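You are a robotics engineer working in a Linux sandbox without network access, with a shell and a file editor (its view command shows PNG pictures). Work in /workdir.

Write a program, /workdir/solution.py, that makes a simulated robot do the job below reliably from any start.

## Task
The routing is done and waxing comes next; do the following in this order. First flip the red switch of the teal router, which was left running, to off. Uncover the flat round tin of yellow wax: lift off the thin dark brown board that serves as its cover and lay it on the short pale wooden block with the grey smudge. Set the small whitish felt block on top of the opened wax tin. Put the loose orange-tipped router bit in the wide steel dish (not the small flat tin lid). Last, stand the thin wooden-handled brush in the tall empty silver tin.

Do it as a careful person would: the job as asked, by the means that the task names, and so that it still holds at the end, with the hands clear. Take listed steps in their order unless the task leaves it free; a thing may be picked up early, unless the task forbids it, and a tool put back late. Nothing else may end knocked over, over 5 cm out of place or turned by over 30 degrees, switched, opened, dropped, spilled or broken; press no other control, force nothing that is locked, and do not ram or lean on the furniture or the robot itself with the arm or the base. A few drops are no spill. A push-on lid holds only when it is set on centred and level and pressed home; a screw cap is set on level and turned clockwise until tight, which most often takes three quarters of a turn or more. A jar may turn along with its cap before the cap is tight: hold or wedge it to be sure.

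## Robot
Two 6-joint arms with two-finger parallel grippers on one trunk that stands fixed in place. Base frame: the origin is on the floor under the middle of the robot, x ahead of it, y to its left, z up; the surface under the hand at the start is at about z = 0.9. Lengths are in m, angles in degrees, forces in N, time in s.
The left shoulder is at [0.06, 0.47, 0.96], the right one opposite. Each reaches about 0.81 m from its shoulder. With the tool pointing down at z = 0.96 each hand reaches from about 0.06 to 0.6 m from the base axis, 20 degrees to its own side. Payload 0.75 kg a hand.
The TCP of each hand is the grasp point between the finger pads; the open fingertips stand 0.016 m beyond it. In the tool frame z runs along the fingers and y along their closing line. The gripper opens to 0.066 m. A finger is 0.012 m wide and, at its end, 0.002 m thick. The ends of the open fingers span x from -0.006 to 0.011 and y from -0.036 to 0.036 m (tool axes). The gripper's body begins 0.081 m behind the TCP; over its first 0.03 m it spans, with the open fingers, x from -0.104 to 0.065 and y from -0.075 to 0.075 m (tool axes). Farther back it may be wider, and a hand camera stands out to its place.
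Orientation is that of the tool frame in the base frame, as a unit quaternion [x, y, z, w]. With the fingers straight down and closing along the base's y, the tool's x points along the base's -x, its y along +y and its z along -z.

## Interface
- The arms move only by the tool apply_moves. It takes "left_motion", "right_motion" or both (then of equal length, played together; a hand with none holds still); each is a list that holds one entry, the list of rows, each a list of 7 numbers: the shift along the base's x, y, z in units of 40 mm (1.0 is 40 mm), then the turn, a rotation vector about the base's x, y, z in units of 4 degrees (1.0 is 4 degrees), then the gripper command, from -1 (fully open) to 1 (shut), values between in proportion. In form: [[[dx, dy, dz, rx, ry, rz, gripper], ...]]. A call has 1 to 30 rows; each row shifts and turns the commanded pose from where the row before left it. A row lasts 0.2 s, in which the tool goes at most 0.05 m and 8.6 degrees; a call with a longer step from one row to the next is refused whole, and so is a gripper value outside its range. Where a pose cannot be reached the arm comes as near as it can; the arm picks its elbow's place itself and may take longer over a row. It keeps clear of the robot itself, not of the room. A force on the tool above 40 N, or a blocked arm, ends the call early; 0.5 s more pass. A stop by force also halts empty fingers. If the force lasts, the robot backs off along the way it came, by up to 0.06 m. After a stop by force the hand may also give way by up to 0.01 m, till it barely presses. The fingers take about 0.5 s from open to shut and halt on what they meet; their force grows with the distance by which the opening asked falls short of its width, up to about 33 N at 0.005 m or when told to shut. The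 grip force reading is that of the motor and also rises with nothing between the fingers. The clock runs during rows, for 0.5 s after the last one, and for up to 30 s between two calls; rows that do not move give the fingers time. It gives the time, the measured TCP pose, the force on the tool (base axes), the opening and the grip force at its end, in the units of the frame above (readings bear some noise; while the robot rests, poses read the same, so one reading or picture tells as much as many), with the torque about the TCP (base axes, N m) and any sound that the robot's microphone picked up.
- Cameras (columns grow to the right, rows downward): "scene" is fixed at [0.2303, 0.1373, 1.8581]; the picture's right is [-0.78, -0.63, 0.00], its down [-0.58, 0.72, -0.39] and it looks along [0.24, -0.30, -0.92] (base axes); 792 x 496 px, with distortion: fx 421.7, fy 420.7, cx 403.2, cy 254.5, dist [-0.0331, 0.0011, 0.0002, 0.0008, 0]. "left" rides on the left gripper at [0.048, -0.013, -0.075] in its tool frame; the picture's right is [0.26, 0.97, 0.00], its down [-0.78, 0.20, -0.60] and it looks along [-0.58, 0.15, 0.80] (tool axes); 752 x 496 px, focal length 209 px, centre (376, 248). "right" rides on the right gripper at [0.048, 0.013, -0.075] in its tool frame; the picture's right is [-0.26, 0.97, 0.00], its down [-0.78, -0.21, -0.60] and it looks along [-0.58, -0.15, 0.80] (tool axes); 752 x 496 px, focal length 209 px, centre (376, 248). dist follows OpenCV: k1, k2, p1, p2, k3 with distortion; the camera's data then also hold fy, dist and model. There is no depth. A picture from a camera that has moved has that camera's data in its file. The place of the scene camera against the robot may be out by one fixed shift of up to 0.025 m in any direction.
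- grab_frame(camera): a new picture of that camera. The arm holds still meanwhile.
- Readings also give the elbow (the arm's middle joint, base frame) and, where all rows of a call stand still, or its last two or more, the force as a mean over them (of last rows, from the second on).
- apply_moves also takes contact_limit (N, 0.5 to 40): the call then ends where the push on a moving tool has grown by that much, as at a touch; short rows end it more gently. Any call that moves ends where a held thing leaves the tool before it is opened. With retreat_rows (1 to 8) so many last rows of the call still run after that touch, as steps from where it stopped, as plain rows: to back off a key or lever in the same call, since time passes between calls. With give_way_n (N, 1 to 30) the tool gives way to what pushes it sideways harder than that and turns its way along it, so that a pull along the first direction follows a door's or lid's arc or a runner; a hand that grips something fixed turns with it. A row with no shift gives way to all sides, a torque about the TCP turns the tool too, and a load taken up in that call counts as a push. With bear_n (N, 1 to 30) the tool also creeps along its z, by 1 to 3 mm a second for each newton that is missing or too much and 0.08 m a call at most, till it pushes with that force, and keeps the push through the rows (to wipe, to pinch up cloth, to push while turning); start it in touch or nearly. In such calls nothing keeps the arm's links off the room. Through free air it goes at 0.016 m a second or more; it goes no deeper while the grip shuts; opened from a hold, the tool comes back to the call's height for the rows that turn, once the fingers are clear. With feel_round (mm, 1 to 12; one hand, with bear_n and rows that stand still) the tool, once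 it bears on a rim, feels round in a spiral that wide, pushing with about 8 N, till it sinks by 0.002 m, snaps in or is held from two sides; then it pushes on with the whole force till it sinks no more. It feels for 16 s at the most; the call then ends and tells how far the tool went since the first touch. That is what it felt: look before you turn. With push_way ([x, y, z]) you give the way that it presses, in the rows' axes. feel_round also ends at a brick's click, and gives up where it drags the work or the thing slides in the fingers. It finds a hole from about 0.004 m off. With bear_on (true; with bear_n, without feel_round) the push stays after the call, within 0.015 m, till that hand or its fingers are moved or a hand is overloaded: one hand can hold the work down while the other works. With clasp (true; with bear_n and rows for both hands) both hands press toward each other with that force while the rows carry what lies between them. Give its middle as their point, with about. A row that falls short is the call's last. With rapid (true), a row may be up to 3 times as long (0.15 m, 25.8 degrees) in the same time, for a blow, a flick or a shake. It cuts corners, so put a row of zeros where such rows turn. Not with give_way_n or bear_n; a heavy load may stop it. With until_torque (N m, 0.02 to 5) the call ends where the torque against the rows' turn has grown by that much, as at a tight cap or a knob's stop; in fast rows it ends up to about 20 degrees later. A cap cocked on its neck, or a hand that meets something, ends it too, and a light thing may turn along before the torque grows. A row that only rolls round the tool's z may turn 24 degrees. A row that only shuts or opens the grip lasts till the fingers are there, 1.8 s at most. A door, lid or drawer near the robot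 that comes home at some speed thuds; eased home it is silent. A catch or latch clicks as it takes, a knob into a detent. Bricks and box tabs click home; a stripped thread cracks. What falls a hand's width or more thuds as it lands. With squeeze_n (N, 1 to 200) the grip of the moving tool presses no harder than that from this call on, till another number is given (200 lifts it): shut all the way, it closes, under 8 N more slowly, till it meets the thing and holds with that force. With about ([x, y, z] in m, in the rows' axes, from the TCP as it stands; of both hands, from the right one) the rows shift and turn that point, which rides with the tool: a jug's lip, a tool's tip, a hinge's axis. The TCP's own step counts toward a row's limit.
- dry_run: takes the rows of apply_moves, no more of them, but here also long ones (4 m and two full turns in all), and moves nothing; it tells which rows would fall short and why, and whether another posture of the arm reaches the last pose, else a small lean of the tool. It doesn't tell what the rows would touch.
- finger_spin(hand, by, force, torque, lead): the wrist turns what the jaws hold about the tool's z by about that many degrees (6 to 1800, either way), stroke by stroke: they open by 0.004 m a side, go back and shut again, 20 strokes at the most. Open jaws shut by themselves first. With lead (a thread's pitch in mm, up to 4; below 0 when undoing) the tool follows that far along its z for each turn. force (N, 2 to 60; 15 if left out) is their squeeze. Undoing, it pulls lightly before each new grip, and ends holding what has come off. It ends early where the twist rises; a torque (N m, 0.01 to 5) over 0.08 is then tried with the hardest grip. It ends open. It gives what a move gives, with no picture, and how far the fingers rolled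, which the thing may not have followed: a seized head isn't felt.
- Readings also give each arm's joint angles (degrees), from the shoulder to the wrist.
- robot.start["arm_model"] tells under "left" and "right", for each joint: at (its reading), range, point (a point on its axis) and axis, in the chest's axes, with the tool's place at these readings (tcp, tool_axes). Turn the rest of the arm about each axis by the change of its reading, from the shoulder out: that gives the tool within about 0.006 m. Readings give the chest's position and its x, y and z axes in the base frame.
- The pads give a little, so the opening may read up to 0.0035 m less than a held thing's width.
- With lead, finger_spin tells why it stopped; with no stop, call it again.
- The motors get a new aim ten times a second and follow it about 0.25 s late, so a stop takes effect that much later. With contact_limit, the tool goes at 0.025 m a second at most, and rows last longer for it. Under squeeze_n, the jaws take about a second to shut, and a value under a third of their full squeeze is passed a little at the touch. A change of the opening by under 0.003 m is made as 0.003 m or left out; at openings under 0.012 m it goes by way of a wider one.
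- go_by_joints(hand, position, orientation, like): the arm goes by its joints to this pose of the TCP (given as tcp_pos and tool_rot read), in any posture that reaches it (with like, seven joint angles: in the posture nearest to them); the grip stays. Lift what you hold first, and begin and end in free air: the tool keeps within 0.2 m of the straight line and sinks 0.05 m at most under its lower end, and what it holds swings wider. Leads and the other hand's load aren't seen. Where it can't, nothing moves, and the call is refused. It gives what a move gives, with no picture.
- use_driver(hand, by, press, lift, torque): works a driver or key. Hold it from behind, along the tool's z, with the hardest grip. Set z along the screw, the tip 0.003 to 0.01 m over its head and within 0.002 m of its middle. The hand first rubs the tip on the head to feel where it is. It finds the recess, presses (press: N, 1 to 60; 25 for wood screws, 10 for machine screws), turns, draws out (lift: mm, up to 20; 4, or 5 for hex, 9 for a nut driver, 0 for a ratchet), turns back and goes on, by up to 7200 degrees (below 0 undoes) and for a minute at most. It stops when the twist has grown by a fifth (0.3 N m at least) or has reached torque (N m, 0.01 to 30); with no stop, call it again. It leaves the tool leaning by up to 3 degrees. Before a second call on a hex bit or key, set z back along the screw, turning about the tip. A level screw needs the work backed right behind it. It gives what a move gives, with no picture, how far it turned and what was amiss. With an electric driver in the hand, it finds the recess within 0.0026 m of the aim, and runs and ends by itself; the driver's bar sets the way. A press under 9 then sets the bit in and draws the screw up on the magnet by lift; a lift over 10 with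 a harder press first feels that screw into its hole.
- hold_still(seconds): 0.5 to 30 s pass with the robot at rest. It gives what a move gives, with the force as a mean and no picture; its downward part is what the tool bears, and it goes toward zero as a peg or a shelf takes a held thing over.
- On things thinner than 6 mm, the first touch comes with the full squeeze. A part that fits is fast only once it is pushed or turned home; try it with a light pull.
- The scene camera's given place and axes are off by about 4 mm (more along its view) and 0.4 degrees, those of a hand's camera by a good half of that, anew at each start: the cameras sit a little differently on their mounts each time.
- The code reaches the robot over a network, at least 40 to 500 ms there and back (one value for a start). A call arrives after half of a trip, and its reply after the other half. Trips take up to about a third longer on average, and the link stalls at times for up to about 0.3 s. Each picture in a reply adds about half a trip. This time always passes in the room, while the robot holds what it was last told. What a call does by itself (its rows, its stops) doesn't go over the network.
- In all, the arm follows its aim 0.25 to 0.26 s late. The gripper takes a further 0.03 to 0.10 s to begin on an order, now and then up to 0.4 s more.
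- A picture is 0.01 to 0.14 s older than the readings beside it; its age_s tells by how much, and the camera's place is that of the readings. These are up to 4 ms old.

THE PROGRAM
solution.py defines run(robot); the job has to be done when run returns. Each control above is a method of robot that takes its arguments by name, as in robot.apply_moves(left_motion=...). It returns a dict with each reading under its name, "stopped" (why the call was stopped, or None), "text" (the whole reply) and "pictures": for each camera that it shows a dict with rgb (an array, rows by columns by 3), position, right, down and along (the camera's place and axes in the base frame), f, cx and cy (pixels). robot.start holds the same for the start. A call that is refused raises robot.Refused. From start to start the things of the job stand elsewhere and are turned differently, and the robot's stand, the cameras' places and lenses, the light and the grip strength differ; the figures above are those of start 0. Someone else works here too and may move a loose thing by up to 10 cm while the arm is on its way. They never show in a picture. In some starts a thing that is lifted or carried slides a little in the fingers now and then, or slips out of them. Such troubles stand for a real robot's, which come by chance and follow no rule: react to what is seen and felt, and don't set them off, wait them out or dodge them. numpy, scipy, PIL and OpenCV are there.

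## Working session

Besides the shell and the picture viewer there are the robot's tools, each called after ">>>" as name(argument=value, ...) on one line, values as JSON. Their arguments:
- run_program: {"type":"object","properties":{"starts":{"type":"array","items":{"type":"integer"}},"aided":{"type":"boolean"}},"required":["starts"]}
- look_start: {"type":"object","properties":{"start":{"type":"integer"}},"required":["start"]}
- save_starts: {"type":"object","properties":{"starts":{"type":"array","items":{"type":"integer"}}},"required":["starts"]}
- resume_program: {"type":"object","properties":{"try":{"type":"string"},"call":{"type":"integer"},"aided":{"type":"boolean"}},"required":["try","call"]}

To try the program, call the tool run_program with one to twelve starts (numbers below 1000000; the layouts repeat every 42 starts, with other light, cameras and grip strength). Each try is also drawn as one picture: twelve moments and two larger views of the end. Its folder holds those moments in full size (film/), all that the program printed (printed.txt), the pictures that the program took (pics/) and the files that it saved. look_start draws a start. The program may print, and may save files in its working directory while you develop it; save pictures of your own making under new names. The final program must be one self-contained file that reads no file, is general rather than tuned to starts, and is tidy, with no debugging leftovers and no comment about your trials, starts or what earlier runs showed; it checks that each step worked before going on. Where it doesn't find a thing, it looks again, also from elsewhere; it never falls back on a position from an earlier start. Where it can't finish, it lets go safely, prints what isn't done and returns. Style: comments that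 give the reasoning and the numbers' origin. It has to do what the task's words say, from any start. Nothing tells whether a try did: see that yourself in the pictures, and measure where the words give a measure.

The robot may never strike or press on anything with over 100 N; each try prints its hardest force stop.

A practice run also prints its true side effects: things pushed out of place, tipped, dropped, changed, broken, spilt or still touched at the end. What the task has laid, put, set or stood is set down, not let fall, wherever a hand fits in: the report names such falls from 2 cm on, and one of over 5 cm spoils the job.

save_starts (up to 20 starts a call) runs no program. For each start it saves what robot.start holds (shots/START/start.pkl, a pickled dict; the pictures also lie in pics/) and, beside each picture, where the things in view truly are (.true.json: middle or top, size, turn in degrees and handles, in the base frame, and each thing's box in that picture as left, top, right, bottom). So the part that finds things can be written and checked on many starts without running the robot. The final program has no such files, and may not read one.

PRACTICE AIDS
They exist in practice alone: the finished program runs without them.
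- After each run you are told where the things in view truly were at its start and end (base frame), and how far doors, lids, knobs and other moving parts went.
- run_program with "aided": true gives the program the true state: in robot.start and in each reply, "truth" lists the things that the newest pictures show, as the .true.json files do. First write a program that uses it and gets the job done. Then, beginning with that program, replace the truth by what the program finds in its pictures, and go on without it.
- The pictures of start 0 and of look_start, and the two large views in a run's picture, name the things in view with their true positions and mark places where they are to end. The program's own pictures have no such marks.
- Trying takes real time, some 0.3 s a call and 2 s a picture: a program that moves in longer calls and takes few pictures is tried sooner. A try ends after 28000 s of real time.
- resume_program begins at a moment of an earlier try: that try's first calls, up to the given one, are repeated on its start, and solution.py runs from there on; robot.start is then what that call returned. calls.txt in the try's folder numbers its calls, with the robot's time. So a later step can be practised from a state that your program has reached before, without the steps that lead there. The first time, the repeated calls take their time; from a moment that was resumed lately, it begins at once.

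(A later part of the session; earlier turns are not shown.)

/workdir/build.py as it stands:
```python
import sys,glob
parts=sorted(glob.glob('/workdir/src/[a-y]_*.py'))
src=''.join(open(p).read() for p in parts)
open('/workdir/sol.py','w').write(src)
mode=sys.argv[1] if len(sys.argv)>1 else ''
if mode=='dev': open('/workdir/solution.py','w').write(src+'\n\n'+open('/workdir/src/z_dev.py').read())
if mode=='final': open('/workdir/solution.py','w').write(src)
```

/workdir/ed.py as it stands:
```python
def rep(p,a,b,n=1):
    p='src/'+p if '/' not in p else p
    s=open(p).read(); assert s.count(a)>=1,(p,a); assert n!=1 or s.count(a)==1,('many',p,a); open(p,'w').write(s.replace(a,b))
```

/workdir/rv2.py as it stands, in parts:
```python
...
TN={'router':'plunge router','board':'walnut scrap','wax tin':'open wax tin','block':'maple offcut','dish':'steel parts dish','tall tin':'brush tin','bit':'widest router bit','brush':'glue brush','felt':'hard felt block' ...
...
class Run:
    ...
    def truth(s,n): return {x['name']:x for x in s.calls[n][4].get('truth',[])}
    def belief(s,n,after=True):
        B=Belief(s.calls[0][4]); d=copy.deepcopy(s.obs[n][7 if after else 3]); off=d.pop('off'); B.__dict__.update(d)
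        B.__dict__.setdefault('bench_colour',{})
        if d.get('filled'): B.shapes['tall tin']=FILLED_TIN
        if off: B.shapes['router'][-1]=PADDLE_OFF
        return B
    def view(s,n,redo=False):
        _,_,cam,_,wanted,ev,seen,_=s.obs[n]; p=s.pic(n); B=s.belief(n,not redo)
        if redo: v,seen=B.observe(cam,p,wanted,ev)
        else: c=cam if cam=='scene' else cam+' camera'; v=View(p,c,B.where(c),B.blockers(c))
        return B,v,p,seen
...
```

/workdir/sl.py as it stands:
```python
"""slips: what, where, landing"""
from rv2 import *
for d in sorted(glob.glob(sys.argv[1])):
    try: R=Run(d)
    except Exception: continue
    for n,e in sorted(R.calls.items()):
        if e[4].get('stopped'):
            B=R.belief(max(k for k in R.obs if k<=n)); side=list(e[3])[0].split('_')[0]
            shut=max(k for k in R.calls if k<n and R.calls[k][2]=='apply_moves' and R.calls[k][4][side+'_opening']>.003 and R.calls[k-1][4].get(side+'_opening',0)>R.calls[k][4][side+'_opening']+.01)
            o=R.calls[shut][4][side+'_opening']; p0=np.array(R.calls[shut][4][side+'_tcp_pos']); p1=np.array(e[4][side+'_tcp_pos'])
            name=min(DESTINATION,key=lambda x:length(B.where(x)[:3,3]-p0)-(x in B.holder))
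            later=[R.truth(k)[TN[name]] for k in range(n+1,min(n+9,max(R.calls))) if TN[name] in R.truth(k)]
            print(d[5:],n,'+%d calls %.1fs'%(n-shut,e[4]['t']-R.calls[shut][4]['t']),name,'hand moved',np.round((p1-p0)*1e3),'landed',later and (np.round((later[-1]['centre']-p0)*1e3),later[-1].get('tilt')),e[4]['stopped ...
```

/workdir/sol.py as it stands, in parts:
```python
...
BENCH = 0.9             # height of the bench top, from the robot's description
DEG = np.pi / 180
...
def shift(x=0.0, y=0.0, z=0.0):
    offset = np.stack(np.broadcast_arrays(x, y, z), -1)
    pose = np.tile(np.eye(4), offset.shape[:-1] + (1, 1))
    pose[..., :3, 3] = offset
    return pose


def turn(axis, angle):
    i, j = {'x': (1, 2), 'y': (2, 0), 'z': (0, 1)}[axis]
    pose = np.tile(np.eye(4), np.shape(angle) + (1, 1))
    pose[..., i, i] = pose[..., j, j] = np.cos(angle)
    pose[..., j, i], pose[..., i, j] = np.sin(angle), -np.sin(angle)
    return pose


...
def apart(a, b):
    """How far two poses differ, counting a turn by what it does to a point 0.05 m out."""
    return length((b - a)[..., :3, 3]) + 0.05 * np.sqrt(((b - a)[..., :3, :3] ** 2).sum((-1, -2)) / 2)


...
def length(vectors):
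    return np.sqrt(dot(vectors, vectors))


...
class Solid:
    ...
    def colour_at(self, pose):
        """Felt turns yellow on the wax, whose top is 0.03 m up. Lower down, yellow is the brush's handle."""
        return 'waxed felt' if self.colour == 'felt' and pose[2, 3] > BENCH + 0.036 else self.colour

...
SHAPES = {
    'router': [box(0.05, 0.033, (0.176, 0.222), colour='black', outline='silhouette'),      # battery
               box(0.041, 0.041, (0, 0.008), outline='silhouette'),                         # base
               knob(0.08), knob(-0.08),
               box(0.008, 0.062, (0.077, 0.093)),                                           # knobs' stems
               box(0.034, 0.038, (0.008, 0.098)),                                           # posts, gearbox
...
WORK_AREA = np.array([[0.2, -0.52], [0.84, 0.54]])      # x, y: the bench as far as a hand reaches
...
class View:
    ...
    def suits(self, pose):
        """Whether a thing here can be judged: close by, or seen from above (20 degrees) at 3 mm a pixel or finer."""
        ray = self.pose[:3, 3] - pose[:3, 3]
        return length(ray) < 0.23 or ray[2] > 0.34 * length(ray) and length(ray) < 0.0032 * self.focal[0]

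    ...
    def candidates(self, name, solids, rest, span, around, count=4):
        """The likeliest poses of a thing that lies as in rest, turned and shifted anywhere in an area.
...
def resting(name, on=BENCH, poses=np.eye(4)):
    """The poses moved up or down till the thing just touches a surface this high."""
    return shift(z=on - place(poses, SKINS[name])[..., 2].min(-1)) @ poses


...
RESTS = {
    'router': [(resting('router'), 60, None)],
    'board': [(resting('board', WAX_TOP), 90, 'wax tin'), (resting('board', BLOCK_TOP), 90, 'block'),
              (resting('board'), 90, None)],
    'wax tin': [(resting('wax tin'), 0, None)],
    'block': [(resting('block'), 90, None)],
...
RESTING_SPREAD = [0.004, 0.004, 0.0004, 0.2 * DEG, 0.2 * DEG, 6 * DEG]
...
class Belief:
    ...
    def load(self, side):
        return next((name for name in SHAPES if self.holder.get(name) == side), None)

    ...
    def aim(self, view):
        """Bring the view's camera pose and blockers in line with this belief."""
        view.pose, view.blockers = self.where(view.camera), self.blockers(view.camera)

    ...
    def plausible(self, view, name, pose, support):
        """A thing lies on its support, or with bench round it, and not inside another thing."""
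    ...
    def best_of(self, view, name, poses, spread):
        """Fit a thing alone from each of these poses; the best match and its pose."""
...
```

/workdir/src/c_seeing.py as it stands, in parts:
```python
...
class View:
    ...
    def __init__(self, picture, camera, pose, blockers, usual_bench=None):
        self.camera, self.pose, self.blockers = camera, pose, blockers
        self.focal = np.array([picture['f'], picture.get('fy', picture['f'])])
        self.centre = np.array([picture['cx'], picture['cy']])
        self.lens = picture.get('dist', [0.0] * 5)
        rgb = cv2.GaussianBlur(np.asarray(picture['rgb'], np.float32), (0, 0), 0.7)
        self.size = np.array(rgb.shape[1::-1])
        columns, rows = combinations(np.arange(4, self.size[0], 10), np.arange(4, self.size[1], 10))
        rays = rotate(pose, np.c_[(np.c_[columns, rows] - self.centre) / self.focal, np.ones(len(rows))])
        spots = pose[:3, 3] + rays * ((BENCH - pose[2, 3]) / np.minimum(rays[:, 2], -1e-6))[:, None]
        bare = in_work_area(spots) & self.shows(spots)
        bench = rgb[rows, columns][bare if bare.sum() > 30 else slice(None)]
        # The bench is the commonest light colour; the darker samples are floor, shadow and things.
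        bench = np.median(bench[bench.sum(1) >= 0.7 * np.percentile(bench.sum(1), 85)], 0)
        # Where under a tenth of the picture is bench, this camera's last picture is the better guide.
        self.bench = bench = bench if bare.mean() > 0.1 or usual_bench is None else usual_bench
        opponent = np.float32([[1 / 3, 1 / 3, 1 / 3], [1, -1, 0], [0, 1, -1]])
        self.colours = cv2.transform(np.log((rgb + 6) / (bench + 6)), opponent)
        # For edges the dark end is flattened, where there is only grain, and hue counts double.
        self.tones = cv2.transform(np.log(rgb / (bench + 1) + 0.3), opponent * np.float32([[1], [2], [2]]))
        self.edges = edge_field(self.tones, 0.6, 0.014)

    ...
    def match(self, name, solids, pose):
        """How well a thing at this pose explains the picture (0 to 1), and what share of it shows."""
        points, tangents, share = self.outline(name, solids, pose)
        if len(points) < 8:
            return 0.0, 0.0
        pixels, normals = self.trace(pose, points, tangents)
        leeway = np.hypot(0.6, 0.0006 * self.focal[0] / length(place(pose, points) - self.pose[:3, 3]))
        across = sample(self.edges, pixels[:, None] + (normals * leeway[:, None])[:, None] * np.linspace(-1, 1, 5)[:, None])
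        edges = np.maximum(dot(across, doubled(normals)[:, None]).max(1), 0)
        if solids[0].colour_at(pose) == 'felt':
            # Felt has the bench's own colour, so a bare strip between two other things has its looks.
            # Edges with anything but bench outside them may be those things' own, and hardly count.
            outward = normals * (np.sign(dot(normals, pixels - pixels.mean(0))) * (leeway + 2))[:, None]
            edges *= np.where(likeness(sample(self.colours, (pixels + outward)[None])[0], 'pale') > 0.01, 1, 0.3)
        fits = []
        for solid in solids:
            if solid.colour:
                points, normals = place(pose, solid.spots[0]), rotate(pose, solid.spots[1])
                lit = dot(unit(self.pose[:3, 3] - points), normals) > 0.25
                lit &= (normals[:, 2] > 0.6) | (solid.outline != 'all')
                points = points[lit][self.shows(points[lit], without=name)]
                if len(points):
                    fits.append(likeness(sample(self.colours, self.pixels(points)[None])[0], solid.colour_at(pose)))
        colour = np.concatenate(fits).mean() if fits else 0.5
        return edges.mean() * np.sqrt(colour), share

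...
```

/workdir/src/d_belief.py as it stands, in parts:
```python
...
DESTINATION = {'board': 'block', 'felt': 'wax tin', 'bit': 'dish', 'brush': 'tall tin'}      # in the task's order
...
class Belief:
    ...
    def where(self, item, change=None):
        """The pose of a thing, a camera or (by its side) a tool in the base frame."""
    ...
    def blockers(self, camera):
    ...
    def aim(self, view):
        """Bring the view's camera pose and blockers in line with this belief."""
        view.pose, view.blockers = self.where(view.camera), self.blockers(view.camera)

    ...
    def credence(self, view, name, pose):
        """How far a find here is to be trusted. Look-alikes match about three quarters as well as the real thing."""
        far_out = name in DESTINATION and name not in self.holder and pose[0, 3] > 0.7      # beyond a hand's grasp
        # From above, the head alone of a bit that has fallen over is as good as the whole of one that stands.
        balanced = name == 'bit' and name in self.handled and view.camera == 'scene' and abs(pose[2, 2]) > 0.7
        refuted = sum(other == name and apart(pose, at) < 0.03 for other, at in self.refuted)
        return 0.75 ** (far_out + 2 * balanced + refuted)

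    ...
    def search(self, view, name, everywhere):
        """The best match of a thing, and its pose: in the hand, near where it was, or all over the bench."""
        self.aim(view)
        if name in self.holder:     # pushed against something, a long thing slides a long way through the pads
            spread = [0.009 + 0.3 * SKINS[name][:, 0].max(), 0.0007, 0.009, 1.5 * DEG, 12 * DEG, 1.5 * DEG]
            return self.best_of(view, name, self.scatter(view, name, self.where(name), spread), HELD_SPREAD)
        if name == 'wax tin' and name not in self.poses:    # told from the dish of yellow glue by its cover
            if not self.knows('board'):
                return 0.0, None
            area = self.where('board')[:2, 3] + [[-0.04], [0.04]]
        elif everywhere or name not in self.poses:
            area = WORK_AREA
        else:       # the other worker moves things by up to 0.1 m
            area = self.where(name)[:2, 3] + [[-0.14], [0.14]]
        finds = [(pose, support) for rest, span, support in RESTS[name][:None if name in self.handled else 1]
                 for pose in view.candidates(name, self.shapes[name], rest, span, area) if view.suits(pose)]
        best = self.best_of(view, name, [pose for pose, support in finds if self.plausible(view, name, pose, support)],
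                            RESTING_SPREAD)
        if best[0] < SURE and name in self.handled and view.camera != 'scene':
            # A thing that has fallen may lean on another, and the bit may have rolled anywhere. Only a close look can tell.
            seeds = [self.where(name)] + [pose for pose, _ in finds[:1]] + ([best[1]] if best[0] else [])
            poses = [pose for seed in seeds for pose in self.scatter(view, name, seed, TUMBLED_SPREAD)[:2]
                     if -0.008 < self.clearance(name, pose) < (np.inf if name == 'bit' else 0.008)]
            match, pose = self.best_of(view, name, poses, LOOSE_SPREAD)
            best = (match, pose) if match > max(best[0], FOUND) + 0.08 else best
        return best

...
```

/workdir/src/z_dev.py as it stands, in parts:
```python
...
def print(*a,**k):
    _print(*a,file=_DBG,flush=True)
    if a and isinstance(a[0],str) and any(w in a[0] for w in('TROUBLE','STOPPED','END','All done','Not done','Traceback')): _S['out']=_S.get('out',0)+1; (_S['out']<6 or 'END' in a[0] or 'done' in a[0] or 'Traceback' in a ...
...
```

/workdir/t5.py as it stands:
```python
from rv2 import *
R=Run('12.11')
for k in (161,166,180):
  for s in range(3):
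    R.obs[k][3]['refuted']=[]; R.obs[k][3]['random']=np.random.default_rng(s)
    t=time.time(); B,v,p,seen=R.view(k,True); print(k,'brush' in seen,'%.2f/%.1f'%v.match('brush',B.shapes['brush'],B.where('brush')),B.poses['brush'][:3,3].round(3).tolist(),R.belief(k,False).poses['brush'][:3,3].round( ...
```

View /workdir/v/a.png

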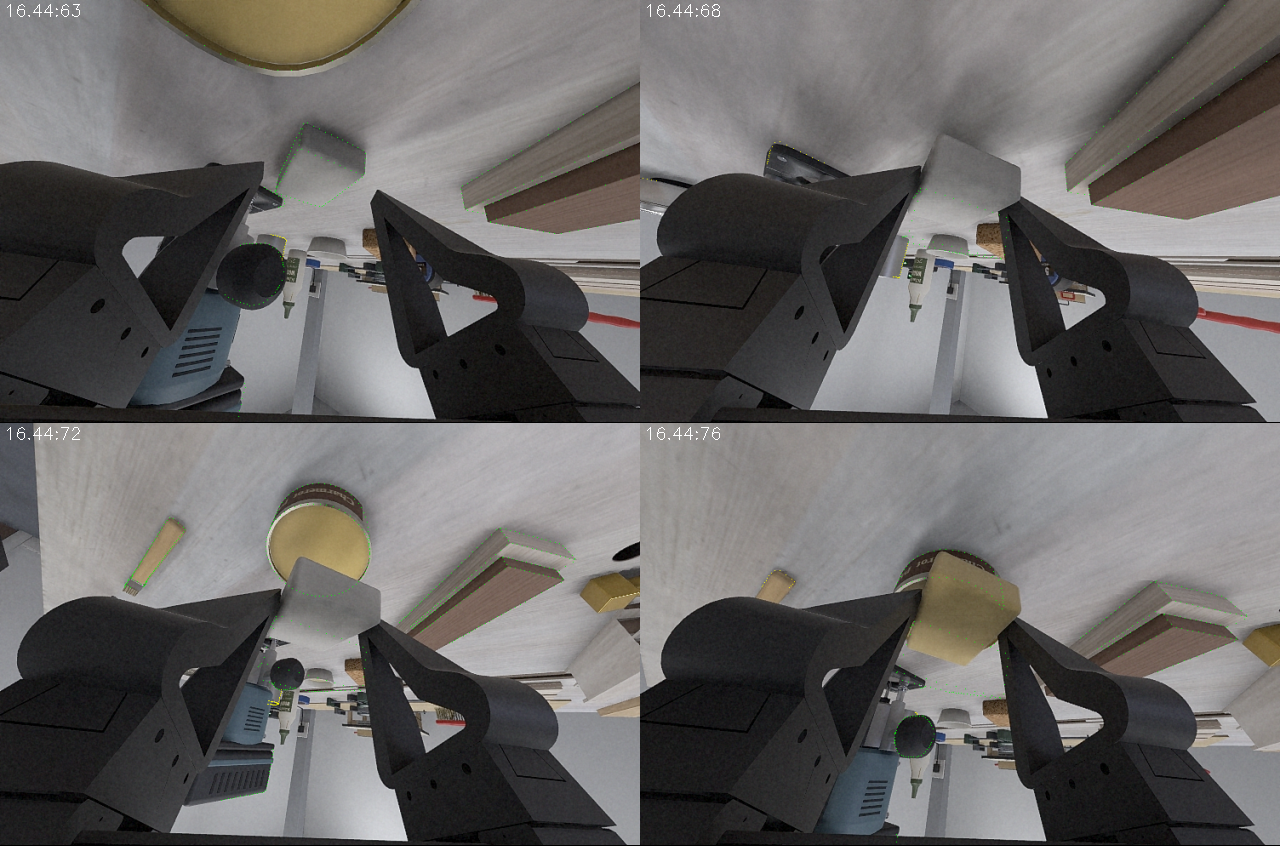

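```bash
cd /workdir; export OMP_NUM_THREADS=1; python3 - <<'E'
from ed import rep
rep('c_seeing.py',"        self.camera, self.pose, self.blockers = camera, pose, blockers\n","        self.camera, self.pose, self.blockers, self.held = camera, pose, blockers, ()\n")
rep('c_seeing.py',"if solids[0].colour_at(pose) == 'felt':","if solids[0].colour_at(pose) == 'felt' and name not in self.held:")
rep('d_belief.py','''        """Bring the view's camera pose and blockers in line with this belief."""
        view.pose, view.blockers = self.where(view.camera), self.blockers(view.camera)''','''        """Bring what the view knows of its camera and of the things in line with this belief."""
        view.pose, view.blockers, view.held = self.where(view.camera), self.blockers(view.camera), set(self.holder)''')
rep('d_belief.py','''        refuted = sum(other == name and apart(pose, at) < 0.03 for other, at in self.refuted)
        return 0.75 ** (far_out + 2 * balanced + refuted)''','''        slid_far = name in self.holder and apart(pose, self.where(name)) > 0.012
        refuted = sum(other == name and apart(pose, at) < 0.03 for other, at in self.refuted)
        return 0.75 ** (far_out + 2 * balanced + slid_far + refuted)''')
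E
python3 build.py; python3 t5.py; cat > t7.py <<'E'
from rv2 import *
R=Run('16.44')
for s in range(3):
    R.obs[68][3]['random']=np.random.default_rng(s)
    B,v,p,seen=R.view(68,True); print(seen,np.round(v.match('felt',B.shapes['felt'],B.where('felt')),2),(B.where('felt')[:3,3]-R.truth(68)['hard felt block']['centre'])*1e3)
E
python3 t7.py; ./dd 16.55 100 140 "brush" | grep -v reach | cut -c1-140;  ./dd 16.60 44 62 "felt wax tin" | grep -v reach | cut -c1-140; ./dd 16.53 100 112 "brush" | cut -c1-140
```

```text
161 True 0.70/0.4 [0.017, 0.001, 0.007] [-0.026, -0.0, 0.012] 0.6
161 True 0.72/0.4 [0.014, 0.001, 0.007] [-0.026, -0.0, 0.012] 0.5
161 False 0.23/0.5 [-0.026, -0.0, 0.012] [-0.026, -0.0, 0.012] 0.5
166 False 0.22/0.5 [-0.026, -0.0, 0.013] [-0.026, -0.0, 0.012] 0.5
166 False 0.22/0.5 [-0.026, -0.0, 0.013] [-0.026, -0.0, 0.012] 0.5
166 False 0.22/0.5 [-0.026, -0.0, 0.013] [-0.026, -0.0, 0.012] 0.5
180 False 0.20/0.5 [-0.026, -0.0, 0.013] [-0.026, -0.0, 0.013] 0.5
180 False 0.20/0.5 [-0.026, -0.0, 0.013] [-0.026, -0.0, 0.013] 0.4
180 False 0.20/0.5 [-0.026, -0.0, 0.013] [-0.026, -0.0, 0.013] 0.4
['board', 'block', 'felt'] [0.4  0.73] [-1.33  1.65  3.74]
['board', 'block', 'felt'] [0.39 0.74] [-1.42  1.85  3.92]
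['board', 'block', 'felt'] [0.4  0.74] [-1.37  1.78  3.85]
100 t227 look right 0.4s
100 leave right cost 0.3 az 152 tilt 18 q [31 28 76 16 85 57] into dish leg [ 0 0 62] 0.0s
103 t232 look right 0.4s
108 t238 look right 1.7s
110 t244 look scene 3.0s brush?! 0.13/1.0 mv0 e[ 310 -297 0]
112 t252 look right 1.4s brush?! 0.45/1.0 mv0 e[ 310 -297 0]
114 t258 look scene 4.1s brush?! 0.13/1.0 mv0 e[ 310 -297 0]
116 t266 look left 4.1s brush?! 0.00/0.0 mv0 e[ 310 -297 0]
119 t277 look right 4.0s brush 0.55/0.6 mv8 e[ 310 -290 0]
119 pick brush NOWHERE 0.0s
119 pick brush NOWHERE 0.0s
119 drag NOWHERE 0.0s
121 t284 look right 1.4s brush?! 0.46/1.0 mv1 e[ 310 -291 0]
123 t291 look scene 4.2s brush?! 0.14/1.0 mv0 e[ 310 -291 0]
125 t299 look left 4.1s brush?! 0.00/0.0 mv0 e[ 310 -291 0]
128 t310 look right 4.1s brush 0.62/0.6 mv7 e[ 312 -297 0]
128 TROUBLE no hand can get at the brush
130 t318 look scene 2.9s brush?! 0.13/1.0 mv0 e[ 312 -297 0]
132 t326 look right 1.4s brush?! 0.39/1.0 mv1 e[ 311 -298 0]
134 t332 look scene 4.3s brush?! 0.14/1.0 mv0 e[ 311 -298 0]
136 t341 look left 4.6s brush?! 0.03/0.3 mv0 e[ 311 -298 0]
139 t354 look right 4.1s brush?! 0.40/0.9 mv0 e[ 311 -298 0]
 47 t109 look left 0.2s
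 49 t115 look scene 0.3s felt 0.72/1.0 mv2 e[1 0 0]
 49 pick felt left cost 2.8 az -28 tilt 33 q [34 28 83 -5 36 26] into wax tin leg [ 0 0 62] 0.5s
 51 t121 look left 0.4s felt?! 0.20/1.0 mv0 e[1 0 0]
 51 TROUBLE the felt is not where it was
 53 t127 look scene 0.6s wax tin 0.79/1.0 mv87 e[-1 2 0] felt 0.70/1.0 mv2 e[2 0 0]
 53 pick felt left cost 2.1 az -16 tilt 24 q [ 37 30 76 -11 51 26] into wax tin leg [ 0 0 62] 0.2s
 55 t133 look left 0.2s felt 0.65/1.0 mv1 e[2 0 0]
 55 pick felt left cost 2.0 az -16 tilt 24 q [ 37 31 76 -11 51 26] into wax tin leg [ 0 0 62] 0.2s
 57 t136 look left 0.4s felt 0.54/1.0 mv2 e[4 0 0]
 59 shut 43.9
 62 t144 look left 0.2s felt 0.73/0.9 mv3 e[ 4 -1 1]
 62 leave left cost 0.0 az -30 tilt 25 q [ 26 5 109 3 41 -6] into wax tin leg [ 0 0 62] 0.0s
100 t192 look scene 0.9s brush 0.80/1.0 mv1 e[-3 3 0]
100 pick brush right cost 1.7 az -18 tilt 16 q [ 55 37 63 -16 76 -103] into tall tin leg [ 0 0 62] 0.4s
103 t202 look right 0.2s brush 0.83/1.0 mv2 e[-1 2 0]
103 pick brush right cost 1.7 az -17 tilt 16 q [ 55 37 64 -16 75 -104] into tall tin leg [ 0 0 62] 0.3s
106 reach x2 miss 3.8 [1.8 0.7 3. ]
107 t206 look right 1.5s brush 0.73/0.5 mv71 e[-1 3 0]
107 TROUBLE the brush has moved
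111 t217 look scene 1.0s brush 0.82/1.0 mv1 e[-2 3 0]
111 pick brush right cost 1.0 az -18 tilt 8 q [ 45 35 66 -7 75 -116] into tall tin leg [ 0 0 62] 0.3s
```

```bash
cd /workdir; export OMP_NUM_THREADS=1; python3 - <<'E'
from ed import rep
rep('d_belief.py','''        slid_far = name in self.holder and apart(pose, self.where(name)) > 0.012
''','''        # Held felt has such faint edges that shadows can outdo them.
        slid_far = name == 'felt' and name in self.holder and apart(pose, self.where(name)) > 0.012
''')
E
python3 build.py; ./dd 16.55 0 30 "brush" | grep look | cut -c1-140;  ./dd 16.55 139 160 "brush" | grep -v reach | cut -c1-140; python3 -c "
from rv2 import *
R=Run('16.55'); print([(k,R.obs[k][2]) for k in R.obs if k<25 or 108<k<150])"
```

```text
 3 t6 look scene 10.7s UNKNOWN ['brush']
 5 t21 look left 4.9s UNKNOWN ['brush']
 8 t34 look right 4.7s brush 0.63/0.5 mv99 e[ 307 -296 0]
 10 t42 look scene 1.8s brush?! 0.14/1.0 mv1 e[ 306 -296 0]
 12 t49 look right 1.6s brush?! 0.50/1.0 mv0 e[ 306 -296 0]
 14 t55 look scene 4.5s brush?! 0.14/1.0 mv0 e[ 306 -296 0]
 16 t63 look left 4.3s brush?! 0.00/0.0 mv0 e[ 306 -296 0]
 19 t75 look right 4.5s brush 0.64/0.6 mv3 e[ 308 -295 0]
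 23 t94 look left 0.2s
 27 t99 look left 0.1s
139 t354 look right 4.1s brush?! 0.40/0.9 mv0 e[ 311 -298 0]
142 t366 look left 4.0s brush 0.65/0.7 mv505 e[ 2 -1 0]
142 pick brush right cost 4.7 az 8 tilt 48 q [ 62 47 56 -47 55 75] into tall tin leg [-37 -5 45] 0.4s
142 pick brush right cost 4.8 az 30 tilt 35 q [ 55 43 57 -19 49 60] into bench leg [-25 -15 53] 0.7s
145 t382 look right 0.1s brush 0.72/1.0 mv2 e[ 1 -2 0]
145 pick brush right cost 4.2 az 8 tilt 48 q [ 62 47 56 -48 55 76] into tall tin leg [-37 -5 45] 0.3s
145 pick brush right cost 4.6 az 8 tilt 48 q [ 62 47 56 -48 55 76] into bench leg [-37 -5 45] 0.5s
149 t387 look right 0.1s brush 0.70/1.0 mv2 e[ 2 -1 0]
152 shut 14.1
155 t395 look right 0.1s brush 0.45/0.3 mv3 e[ 3 -1 -1]
155 leave right cost 0.7 az 48 tilt 60 q [ 17 24 79 53 33 116] into tall tin leg [ -9 -10 105] 0.0s
159 t410 look right 0.3s brush 0.40/0.3 mv2 e[3 0 0]
159 leave right cost 0.9 az 47 tilt 60 q [ 18 23 80 52 32 117] into tall tin leg [ -9 -9 105] 0.0s
[(3, 'scene'), (5, 'left'), (8, 'right'), (10, 'scene'), (12, 'right'), (14, 'scene'), (16, 'left'), (19, 'right'), (23, 'left'), (110, 'scene'), (112, 'right'), (114, 'scene'), (116, 'left'), (119, 'right'), (121, 'right'), (123, 'scene'), (125, 'left'), (128, 'right'), (130, 'scene'), (132, 'right'), (134, 'scene'), (136, 'left'), (139, 'right'), (142, 'left'), (145, 'right'), (149, 'right')]
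```

```bash
cd /workdir; export OMP_NUM_THREADS=1; python3 rv2.py 16.55:3,5,8,142 && python3 -c "
from rv2 import *
R=Run('16.55')
for k in (3,5,8,142):
    B,v,p,seen=R.view(k); B.refuted=[]; B.aim(v); tr=R.truth(3)['glue brush']; q=shift(*tr['centre'])@turn('z',tr['yaw']*DEG); q=resting('brush',BENCH,q)
    for f in (0,np.pi):
      print(k,np.round(v.match('brush',B.shapes['brush'],q@turn('z',f)),2),round(B.best_of(v,'brush',[q@turn('z',f)],RESTING_SPREAD)[0],2),v.suits(q),B.plausible(v,'brush',q,None))
    print('   ',[(c[:2,3].round(2).tolist()) for c in v.candidates('brush',B.shapes['brush'],RESTS['brush'][0][0],180,WORK_AREA)])
"
```

```text
3 [0.21 0.51] 0.15 True True
3 [0.23 0.37] 0.15 True True
    [[0.79, -0.29], [0.8, -0.35], [0.79, -0.31], [0.77, -0.28]]
5 [0.31 0.27] 0.21 True True
5 [0.07 0.2 ] 0.0 True True
    [[0.77, 0.16], [0.78, 0.23], [0.84, 0.22], [0.76, 0.51]]
8 [0. 0.] 0.0 True True
8 [0. 0.] 0.0 True True
    [[0.81, -0.26], [0.83, -0.26], [0.81, -0.21], [0.81, -0.2]]
142 [0.62 0.68] 0.65 True True
142 [0.54 0.55] 0.56 True True
    [[0.71, -0.48], [0.53, 0.04], [0.81, -0.52], [0.69, -0.44]]
```

View /workdir/v/a.png

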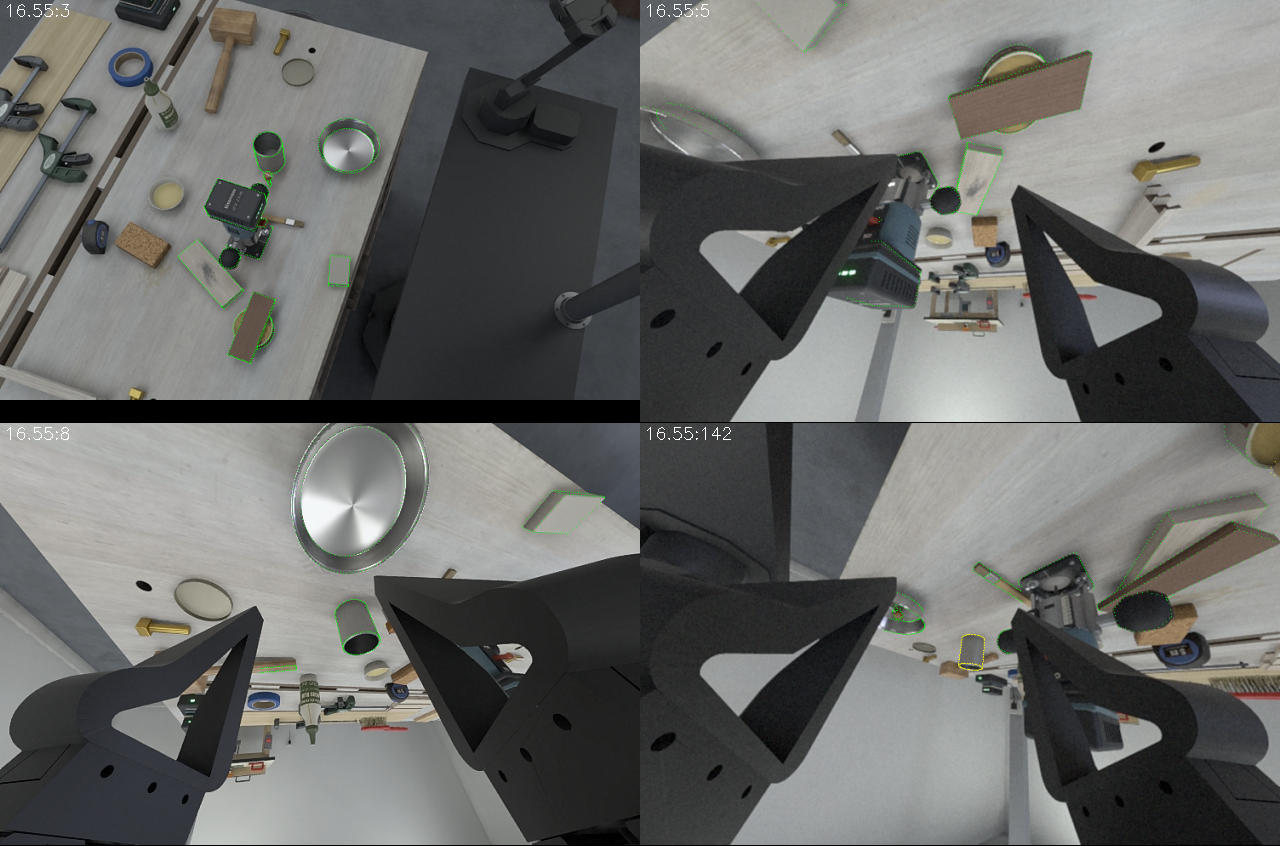

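```bash
cd /workdir; export OMP_NUM_THREADS=1; cat fr.py; python3 - <<'E'
import json,glob,numpy as np
X={}
for s in range(40):
    for f in glob.glob(f'shots/{s}/pics/*scene*.true.json')+glob.glob(f'shots/{s}/*scene*.true.json'):
        d=json.load(open(f)); d=d if isinstance(d,list) else d.get('things',d)
        for t in d:
            if t['name'] in('glue brush','widest router bit','hard felt block','maple offcut','brush tin','steel parts dish','plunge router') or 'mallet' in t['name']: X.setdefault(t['name'],[]).append(t['centre'][:2])
for k,v in X.items(): print(k,len(v),np.min(v,0),np.max(v,0))
E
```

```text
"""true and best false match per thing in the first scene picture; saves the beliefs"""
from tp import *
import pickle
out={}
for s in eval(sys.argv[1]):
    st=load(s); B=Belief(st); T=truth(s)
    v,seen=B.observe('scene',st['pictures']['scene'],list(SHAPES)); B.map_bench(v)
    o=f'{s:2d}'
    for n in ['board','bit','brush','felt','dish','tall tin','block']:
        if n not in B.poses: o+=f' {n} unseen'; continue
        p=B.where(n); m=B.best_of(v,n,[p],RESTING_SPREAD)[0]; ok=length((p-T[n])[:2,3])<.04
        C=B.changed(B.no_change); C.handled={n}; C.missing.add(n); C.aim(v)
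        poses=[q for rest,span,sup in RESTS[n] for q in v.candidates(n,C.shapes[n],rest,span,WORK_AREA,6) if v.suits(q) and length((q-p)[:2,3])>.08 and C.plausible(v,n,q,sup)]
        f,q=C.best_of(v,n,poses,RESTING_SPREAD)
        o+=f' | {n} {m:.2f}{"" if ok else "WRONG"} {f:.2f}'+(f' @{q[0,3]:.2f},{q[1,3]:.2f}' if f>.36 else '')
    print(o,flush=True); pickle.dump(B.bare,open(f'v/bare{s}.pkl','wb'))
maple offcut 40 [0.53 0.13] [0.726 0.418]
hard felt block 40 [ 0.281 -0.06 ] [0.588 0.227]
widest router bit 40 [ 0.298 -0.245] [ 0.563 -0.008]
steel parts dish 40 [ 0.333 -0.392] [ 0.532 -0.188]
glue brush 40 [ 0.258 -0.258] [0.527 0.159]
brush tin 40 [ 0.533 -0.377] [ 0.727 -0.047]
plunge router 38 [ 0.5  -0.05] [0.6 0.1]
```

```bash
cd /workdir; export OMP_NUM_THREADS=1; python3 - <<'E'
from ed import rep
rep('d_belief.py','''        far_out = name in DESTINATION and name not in self.holder and pose[0, 3] > 0.7      # beyond a hand's grasp
''','')
rep('d_belief.py','0.75 ** (far_out + 2 * balanced','0.75 ** (2 * balanced')
rep('d_belief.py','''            area = self.where(name)[:2, 3] + [[-0.14], [0.14]]
''','''            area = self.where(name)[:2, 3] + [[-0.14], [0.14]]
        if name in ('felt', 'bit', 'brush'):    # farther out no hand can grasp them, and other tools lie that look alike
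            area = np.minimum(area, [0.72, np.inf])
''')
rep('./fr.py',"span,WORK_AREA,6)","span,np.minimum(WORK_AREA,[.72 if n in('felt','bit','brush') else 9,9]),6)")
E
python3 build.py; (python3 fr.py "range(0,20)" > o1.txt 2>&1 &  python3 fr.py "range(20,40)" > o2.txt 2>&1; wait); cat o1.txt o2.txt | sed 's/tall tin/tt/' | cut -c1-200
```

```text
 0 | board 0.71 0.43 @0.78,-0.39 | bit 0.55 0.44 @0.71,0.07 | brush 0.74 0.28 | felt 0.46WRONG 0.55 @0.72,0.40 | dish 0.71 0.32 | tt 0.79 0.35 | block 0.83 0.54 @0.32,-0.14
 1 | board 0.87 0.38 @0.78,-0.34 | bit 0.72 0.46 @0.71,0.12 | brush 0.70 0.30 | felt 0.74 0.29 | dish 0.77 0.32 | tt 0.85 0.56 @0.41,-0.23 | block 0.77 0.42 @0.32,0.37
 2 | board 0.89 0.40 @0.77,-0.41 | bit 0.63 0.49 @0.70,0.05 | brush 0.72 0.32 | felt 0.55 0.59 @0.28,-0.50 | dish 0.72 0.32 | tt 0.77 0.55 @0.45,-0.33 | block 0.83 0.52 @0.30,-0.05
 3 | board 0.88 0.28 | bit 0.58 0.31 | brush 0.79 0.27 | felt 0.62 0.45 @0.33,-0.05 | dish 0.69 0.27 | tt 0.82 0.47 @0.47,-0.36 | block 0.81 0.37 @0.34,-0.44
 4 | board 0.87 0.05 | bit 0.77 0.26 | brush 0.79 0.34 | felt 0.71 0.50 @0.38,-0.27 | dish 0.82 0.30 | tt 0.79 0.46 @0.52,0.07 | block 0.75 0.46 @0.39,0.11
 5 | board 0.90 0.37 @0.76,-0.40 | bit 0.55 0.49 @0.69,0.06 | brush 0.72 0.21 | felt 0.63 0.44 @0.54,0.25 dish unseen | tt 0.77 0.33 | block 0.80 0.37 @0.29,-0.03
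 6 | board 0.89 0.41 @0.80,-0.34 | bit 0.44 0.31 | brush 0.75 0.29 | felt 0.74 0.44 @0.56,0.18 | dish 0.81 0.32 | tt 0.88 0.50 @0.42,0.02 | block 0.76 0.51 @0.33,0.09
 7 | board 0.87 0.40 @0.78,-0.42 | bit 0.66 0.46 @0.71,0.05 | brush 0.72 0.29 | felt 0.68 0.56 @0.72,0.38 | dish 0.72 0.30 | tt 0.78 0.36 | block 0.82 0.35
 8 | board 0.87 0.35 | bit 0.67 0.48 @0.68,0.05 | brush 0.82 0.29 | felt 0.69 0.45 @0.69,0.39 | dish 0.81 0.31 | tt 0.79 0.37 @0.80,0.05 | block 0.71 0.57 @0.28,-0.11
 9 | board 0.83 0.39 @0.80,-0.36 | bit 0.59 0.32 | brush 0.84 0.24 felt unseen | dish 0.81 0.31 | tt 0.85 0.45 @0.42,-0.20 | block 0.78 0.48 @0.33,0.46
10 | board 0.85 0.33 | bit 0.85 0.45 @0.67,0.10 | brush 0.76 0.39 @0.72,-0.38 | felt 0.72 0.43 @0.53,0.18 | dish 0.82 0.35 | tt 0.82 0.42 @0.80,0.11 | block 0.78 0.49 @0.28,0.04
11 | board 0.84 0.38 @0.79,-0.35 | bit 0.54 0.48 @0.72,0.11 | brush 0.78 0.34 | felt 0.57 0.47 @0.67,0.23 | dish 0.85 0.33 | tt 0.87 0.52 @0.39,-0.30 | block 0.78 0.42 @0.33,0.05
12 | board 0.87 0.37 @0.81,-0.34 | bit 0.50 0.28 | brush 0.62 0.25 | felt 0.71 0.59 @0.33,-0.51 | dish 0.75 0.37 @0.80,0.21 | tt 0.80 0.39 @0.41,-0.08 | block 0.73 0.51 @0.35,0.04
13 | board 0.72 0.50 @0.82,-0.27 | bit 0.47 0.36 | brush 0.76 0.31 | felt 0.72 0.42 @0.33,-0.45 | dish 0.85 0.23 | tt 0.86 0.52 @0.39,-0.19 | block 0.75 0.45 @0.36,0.15
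14 | board 0.91 0.42 @0.78,-0.34 | bit 0.54 0.38 @0.71,0.12 | brush 0.57 0.40 @0.29,-0.26 | felt 0.53 0.41 @0.56,0.16 | dish 0.75 0.28 | tt 0.77 0.55 @0.41,-0.24 | block 0.81 0.47 @0.32,0.22
15 | board 0.87 0.41 @0.79,-0.37 | bit 0.74 0.41 @0.72,0.09 | brush 0.74 0.31 | felt 0.77 0.31 | dish 0.80 0.31 | tt 0.86 0.47 @0.43,-0.08 | block 0.75 0.41 @0.33,-0.35
16 | board 0.85 0.31 | bit 0.46 0.48 @0.66,0.15 | brush 0.84 0.43 @0.72,-0.33 | felt 0.67 0.43 @0.66,0.49 | dish 0.80 0.33 | tt 0.85 0.44 @0.79,0.15 | block 0.75 0.44 @0.70,0.49
17 | board 0.87 0.36 @0.82,-0.41 | bit 0.70 0.26 | brush 0.79 0.34 felt unseen | dish 0.79 0.29 | tt 0.88 0.50 @0.37,-0.33 | block 0.79 0.43 @0.36,-0.05
18 | board 0.87 0.41 @0.78,-0.33 | bit 0.53 0.48 @0.71,0.13 | brush 0.79 0.31 | felt 0.58 0.41 @0.70,0.46 | dish 0.80 0.35 | tt 0.81 0.44 @0.84,0.14 | block 0.78 0.40 @0.32,-0.07
19 | board 0.85 0.31 | bit 0.81 0.27 | brush 0.75 0.31 | felt 0.61 0.52 @0.38,-0.21 | dish 0.84 0.33 | tt 0.86 0.45 @0.44,-0.21 | block 0.76 0.46 @0.83,0.50
20 | board 0.86 0.26 | bit 0.72 0.31 | brush 0.76 0.37 @0.68,0.45 | felt 0.54 0.45 @0.69,0.29 | dish 0.82 0.32 | tt 0.82 0.43 @0.50,-0.23 | block 0.75 0.39 @0.82,0.49
21 | board 0.84 0.28 | bit 0.57 0.32 | brush 0.70 0.30 | felt 0.55 0.28 | dish 0.82 0.32 | tt 0.86 0.43 @0.47,-0.27 | block 0.75 0.43 @0.79,0.54
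22 | board 0.83 0.27 | bit 0.51 0.44 @0.72,0.05 | brush 0.81 0.30 | felt 0.54 0.44 @0.60,0.16 | dish 0.78 0.30 | tt 0.79 0.27 | block 0.68 0.40 @0.32,0.40
23 | board 0.86 0.43 @0.79,-0.35 | bit 0.78 0.47 @0.72,0.11 | brush 0.77 0.24 | felt 0.73 0.49 @0.61,0.24 | dish 0.77 0.36 @0.36,-0.07 | tt 0.84 0.27 | block 0.76 0.46 @0.76,0.45
24 | board 0.87 0.35 | bit 0.89 0.51 @0.68,0.08 | brush 0.71 0.47 @0.72,-0.37 | felt 0.71 0.46 @0.69,0.43 | dish 0.79 0.33 | tt 0.87 0.46 @0.35,-0.36 | block 0.76 0.52 @0.73,0.46
25 | board 0.89 0.31 | bit 0.60 0.47 @0.72,0.19 | brush 0.59 0.27 | felt 0.53 0.41 @0.60,0.23 | dish 0.61 0.31 | tt 0.75 0.62 @0.40,-0.26 | block 0.82 0.32
26 | board 0.87 0.36 @0.77,-0.40 bit unseen | brush 0.51 0.24 | felt 0.59 0.47 @0.72,0.38 | dish 0.84 0.35 | tt 0.86 0.42 @0.84,0.06 | block 0.77 0.52 @0.31,0.03
27 | board 0.90 0.31 | bit 0.51 0.46 @0.71,0.13 | brush 0.83 0.32 | felt 0.67 0.46 @0.63,0.26 | dish 0.74 0.35 | tt 0.85 0.46 @0.84,0.13 | block 0.81 0.45 @0.33,0.05
28 | board 0.91 0.36 | bit 0.43 0.49 @0.71,0.12 | brush 0.83 0.23 | felt 0.69 0.50 @0.72,0.46 dish unseen | tt 0.83 0.43 @0.84,0.13 | block 0.83 0.40 @0.32,-0.03
29 | board 0.90 0.41 @0.73,-0.31 bit unseen brush unseen | felt 0.49WRONG 0.56 @0.67,0.48 dish unseen | tt 0.82 0.29 | block 0.83 0.46 @0.26,0.51
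30 | board 0.91 0.04 bit unseen | brush 0.81 0.24 | felt 0.62 0.35 | dish 0.87 0.31 | tt 0.86 0.44 @0.45,-0.28 | block 0.75 0.47 @0.83,0.50
31 | board 0.87 0.35 | bit 0.50 0.44 @0.71,0.10 | brush 0.84 0.25 | felt 0.60 0.35 | dish 0.71 0.31 | tt 0.86 0.38 @0.84,0.09 | block 0.77 0.52 @0.32,-0.26
32 | board 0.85 0.30 | bit 0.80 0.40 @0.70,0.10 | brush 0.68 0.28 | felt 0.71 0.44 @0.66,0.21 | dish 0.79 0.33 | tt 0.82 0.43 @0.83,0.10 | block 0.78 0.32
33 | board 0.87 0.32 | bit 0.65 0.47 @0.71,0.08 | brush 0.81 0.00 felt unseen | dish 0.83 0.31 | tt 0.84 0.35 | block 0.73 0.39 @0.28,-0.26
34 | board 0.90 0.38 @0.77,-0.24 bit unseen | brush 0.83 0.29 | felt 0.68 0.56 @0.29,-0.46 | dish 0.78 0.32 | tt 0.86 0.45 @0.83,0.23 | block 0.82 0.53 @0.31,-0.47
35 | board 0.86 0.40 @0.80,-0.35 | bit 0.49 0.30 | brush 0.80 0.25 | felt 0.60 0.44 @0.62,0.21 | dish 0.84 0.32 | tt 0.84 0.47 @0.43,-0.27 | block 0.77 0.43 @0.33,-0.03
36 | board 0.90 0.34 | bit 0.70 0.47 @0.71,0.20 | brush 0.76 0.28 | felt 0.76 0.48 @0.58,0.32 | dish 0.85 0.31 | tt 0.85 0.48 @0.44,0.03 | block 0.80 0.35
37 | board 0.89 0.38 @0.76,-0.35 | bit 0.45 0.51 @0.70,0.11 | brush 0.79 0.29 | felt 0.68 0.48 @0.70,0.45 | dish 0.82 0.34 | tt 0.85 0.46 @0.83,0.12 | block 0.79 0.44 @0.74,0.45
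38 | board 0.89 0.42 @0.84,-0.29 | bit 0.43 0.30 | brush 0.72 0.23 | felt 0.67 0.39 @0.63,0.38 | dish 0.70 0.29 | tt 0.71 0.52 @0.44,-0.28 | block 0.76 0.43 @0.38,0.04
39 | board 0.89 0.40 @0.80,-0.29 | bit 0.52 0.38 @0.70,-0.49 | brush 0.78 0.31 | felt 0.76 0.45 @0.33,-0.23 | dish 0.85 0.32 | tt 0.85 0.43 @0.48,-0.21 | block 0.77 0.40 @0.35,0.25
```

```bash
cd /workdir; export OMP_NUM_THREADS=1; python3 - <<'E'
from ed import rep
rep('d_belief.py','np.minimum(area, [0.72, np.inf])','np.minimum(area, [0.7, np.inf])')
E
python3 build.py; cat > t8.py <<'E'
"""redo the survey's first scene look of logged runs"""
from rv2 import *
for d in sorted(glob.glob('runs/01[3-6]_start*'))[int(sys.argv[1])::2]:
    R=Run(d); k=min(R.obs); R.obs[k][3].setdefault('refuted',[]); R.obs[k][3]['refuted']=[]
    B,v,p,seen=R.view(k,True); T={}
    for j in sorted(R.obs)[:4][::-1]: T.update(R.truth(j))
    o=''
    for n in SHAPES:
        if n not in B.poses: o+=f' {n} unseen;'
        elif TN[n] in T and length(B.where(n)[:2,3]-T[TN[n]]['centre'][:2])>.035: o+=f' {n} WRONG {B.where(n)[:2,3]} {v.match(n,B.shapes[n],B.where(n))[0]:.2f} true {T[TN[n]]["centre"]};'
    if o: print(d,o,flush=True)
E
(python3 t8.py 0 > o1.txt 2>&1 & python3 t8.py 1 > o2.txt 2>&1; wait); cat o1.txt o2.txt
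```

```text
runs/013_start17  felt unseen;
runs/013_start29  bit unseen;
runs/014_start30  bit unseen;
runs/016_start44  felt WRONG [0.57 0.28] 0.46 true [0.558, 0.068, 0.91];
runs/014_start34  bit unseen;
runs/015_start34  bit unseen;
runs/015_start37  brush WRONG [0.33 0.08] 0.52 true [0.337, 0.033, 0.904];
runs/016_start43  bit unseen;
runs/016_start55  brush unseen;
runs/016_start64  bit unseen;
```

```bash
cd /workdir; export OMP_NUM_THREADS=1; python3 sl.py 'runs/01[1-36]_start*' 2>&1 | cut -c1-200 | tail -20; ./dd 16.46 94 112 "bit" | cut -c1-140
```

```text
011_start7 104 +2 calls 3.7s brush hand moved [-4.  0. 63.] landed (array([-122., -193., -913.]), 180) d): the held thing left the tool;
012_start11 71 +5 calls 14.8s felt hand moved [-12. 170. 106.] landed (array([ 22., 195., -10.]), 0) d): the held thing left the tool;
012_start11 134 +2 calls 3.6s brush hand moved [-1.  2. 58.] landed (array([-39.,  18., -12.]), 0) d): the held thing left the tool;
012_start7 82 +2 calls 3.6s bit hand moved [ 1. -3. 62.] landed (array([-45.,  12., -15.]), 180) d): the held thing left the tool;
013_start21 32 +1 calls 2.4s board hand moved [ 0. -0. 16.] landed (array([ -1., -43., -19.]), 0) ): the held thing left the tool; 
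013_start24 102 +2 calls 3.5s bit hand moved [ 31. -10.  47.] landed (array([ 18.,   1., -19.]), 0) d): the held thing left the tool;
016_start43 105 +2 calls 3.3s bit hand moved [ 0. -1. 61.] landed (array([ -2.,   3., -30.]), 0) d): the held thing left the tool;
016_start43 148 +4 calls 6.9s brush hand moved [ 16. -43. 146.] landed (array([ 34., -54., -15.]), 180) nd): the held thing left the tool
016_start46 103 +2 calls 3.4s brush hand moved [ -4. -28.  47.] landed (array([-19.,  42., -22.]), 0) d): the held thing left the tool;
016_start47 35 +2 calls 3.9s board hand moved [-2.  0. 61.] landed (array([ -4.,   3., -14.]), 0) ): the held thing left the tool; 
 94 t171 look right 0.1s
 94 pick brush right cost 3.5 az 85 tilt 35 q [ 46 44 56 26 54 -76] into tall tin leg [ -3 -28 53] 0.2s
 96 reach x1 miss 2.3 [-0.9 -1.7 -0.4]
 97 t174 look right 0.1s
100 reach x3 miss 5.5 [ 2.5 -0.6 4.3]
101 shut 15.0
102 reach x1 miss 10.2 [-3.3 1.7 -8.7]
106 t190 look scene 2.6s
106 pick brush right cost 3.1 az 106 tilt 48 q [ 41 50 50 48 64 -81] into tall tin leg [ 10 -36 45] 0.2s
108 t199 look right 0.2s
108 pick brush right cost 2.9 az 106 tilt 48 q [ 41 50 51 48 64 -81] into tall tin leg [ 10 -36 45] 0.2s
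111 reach x2 miss 3.3 [0.1 1.6 2.6]
112 t203 look right 0.1s
```

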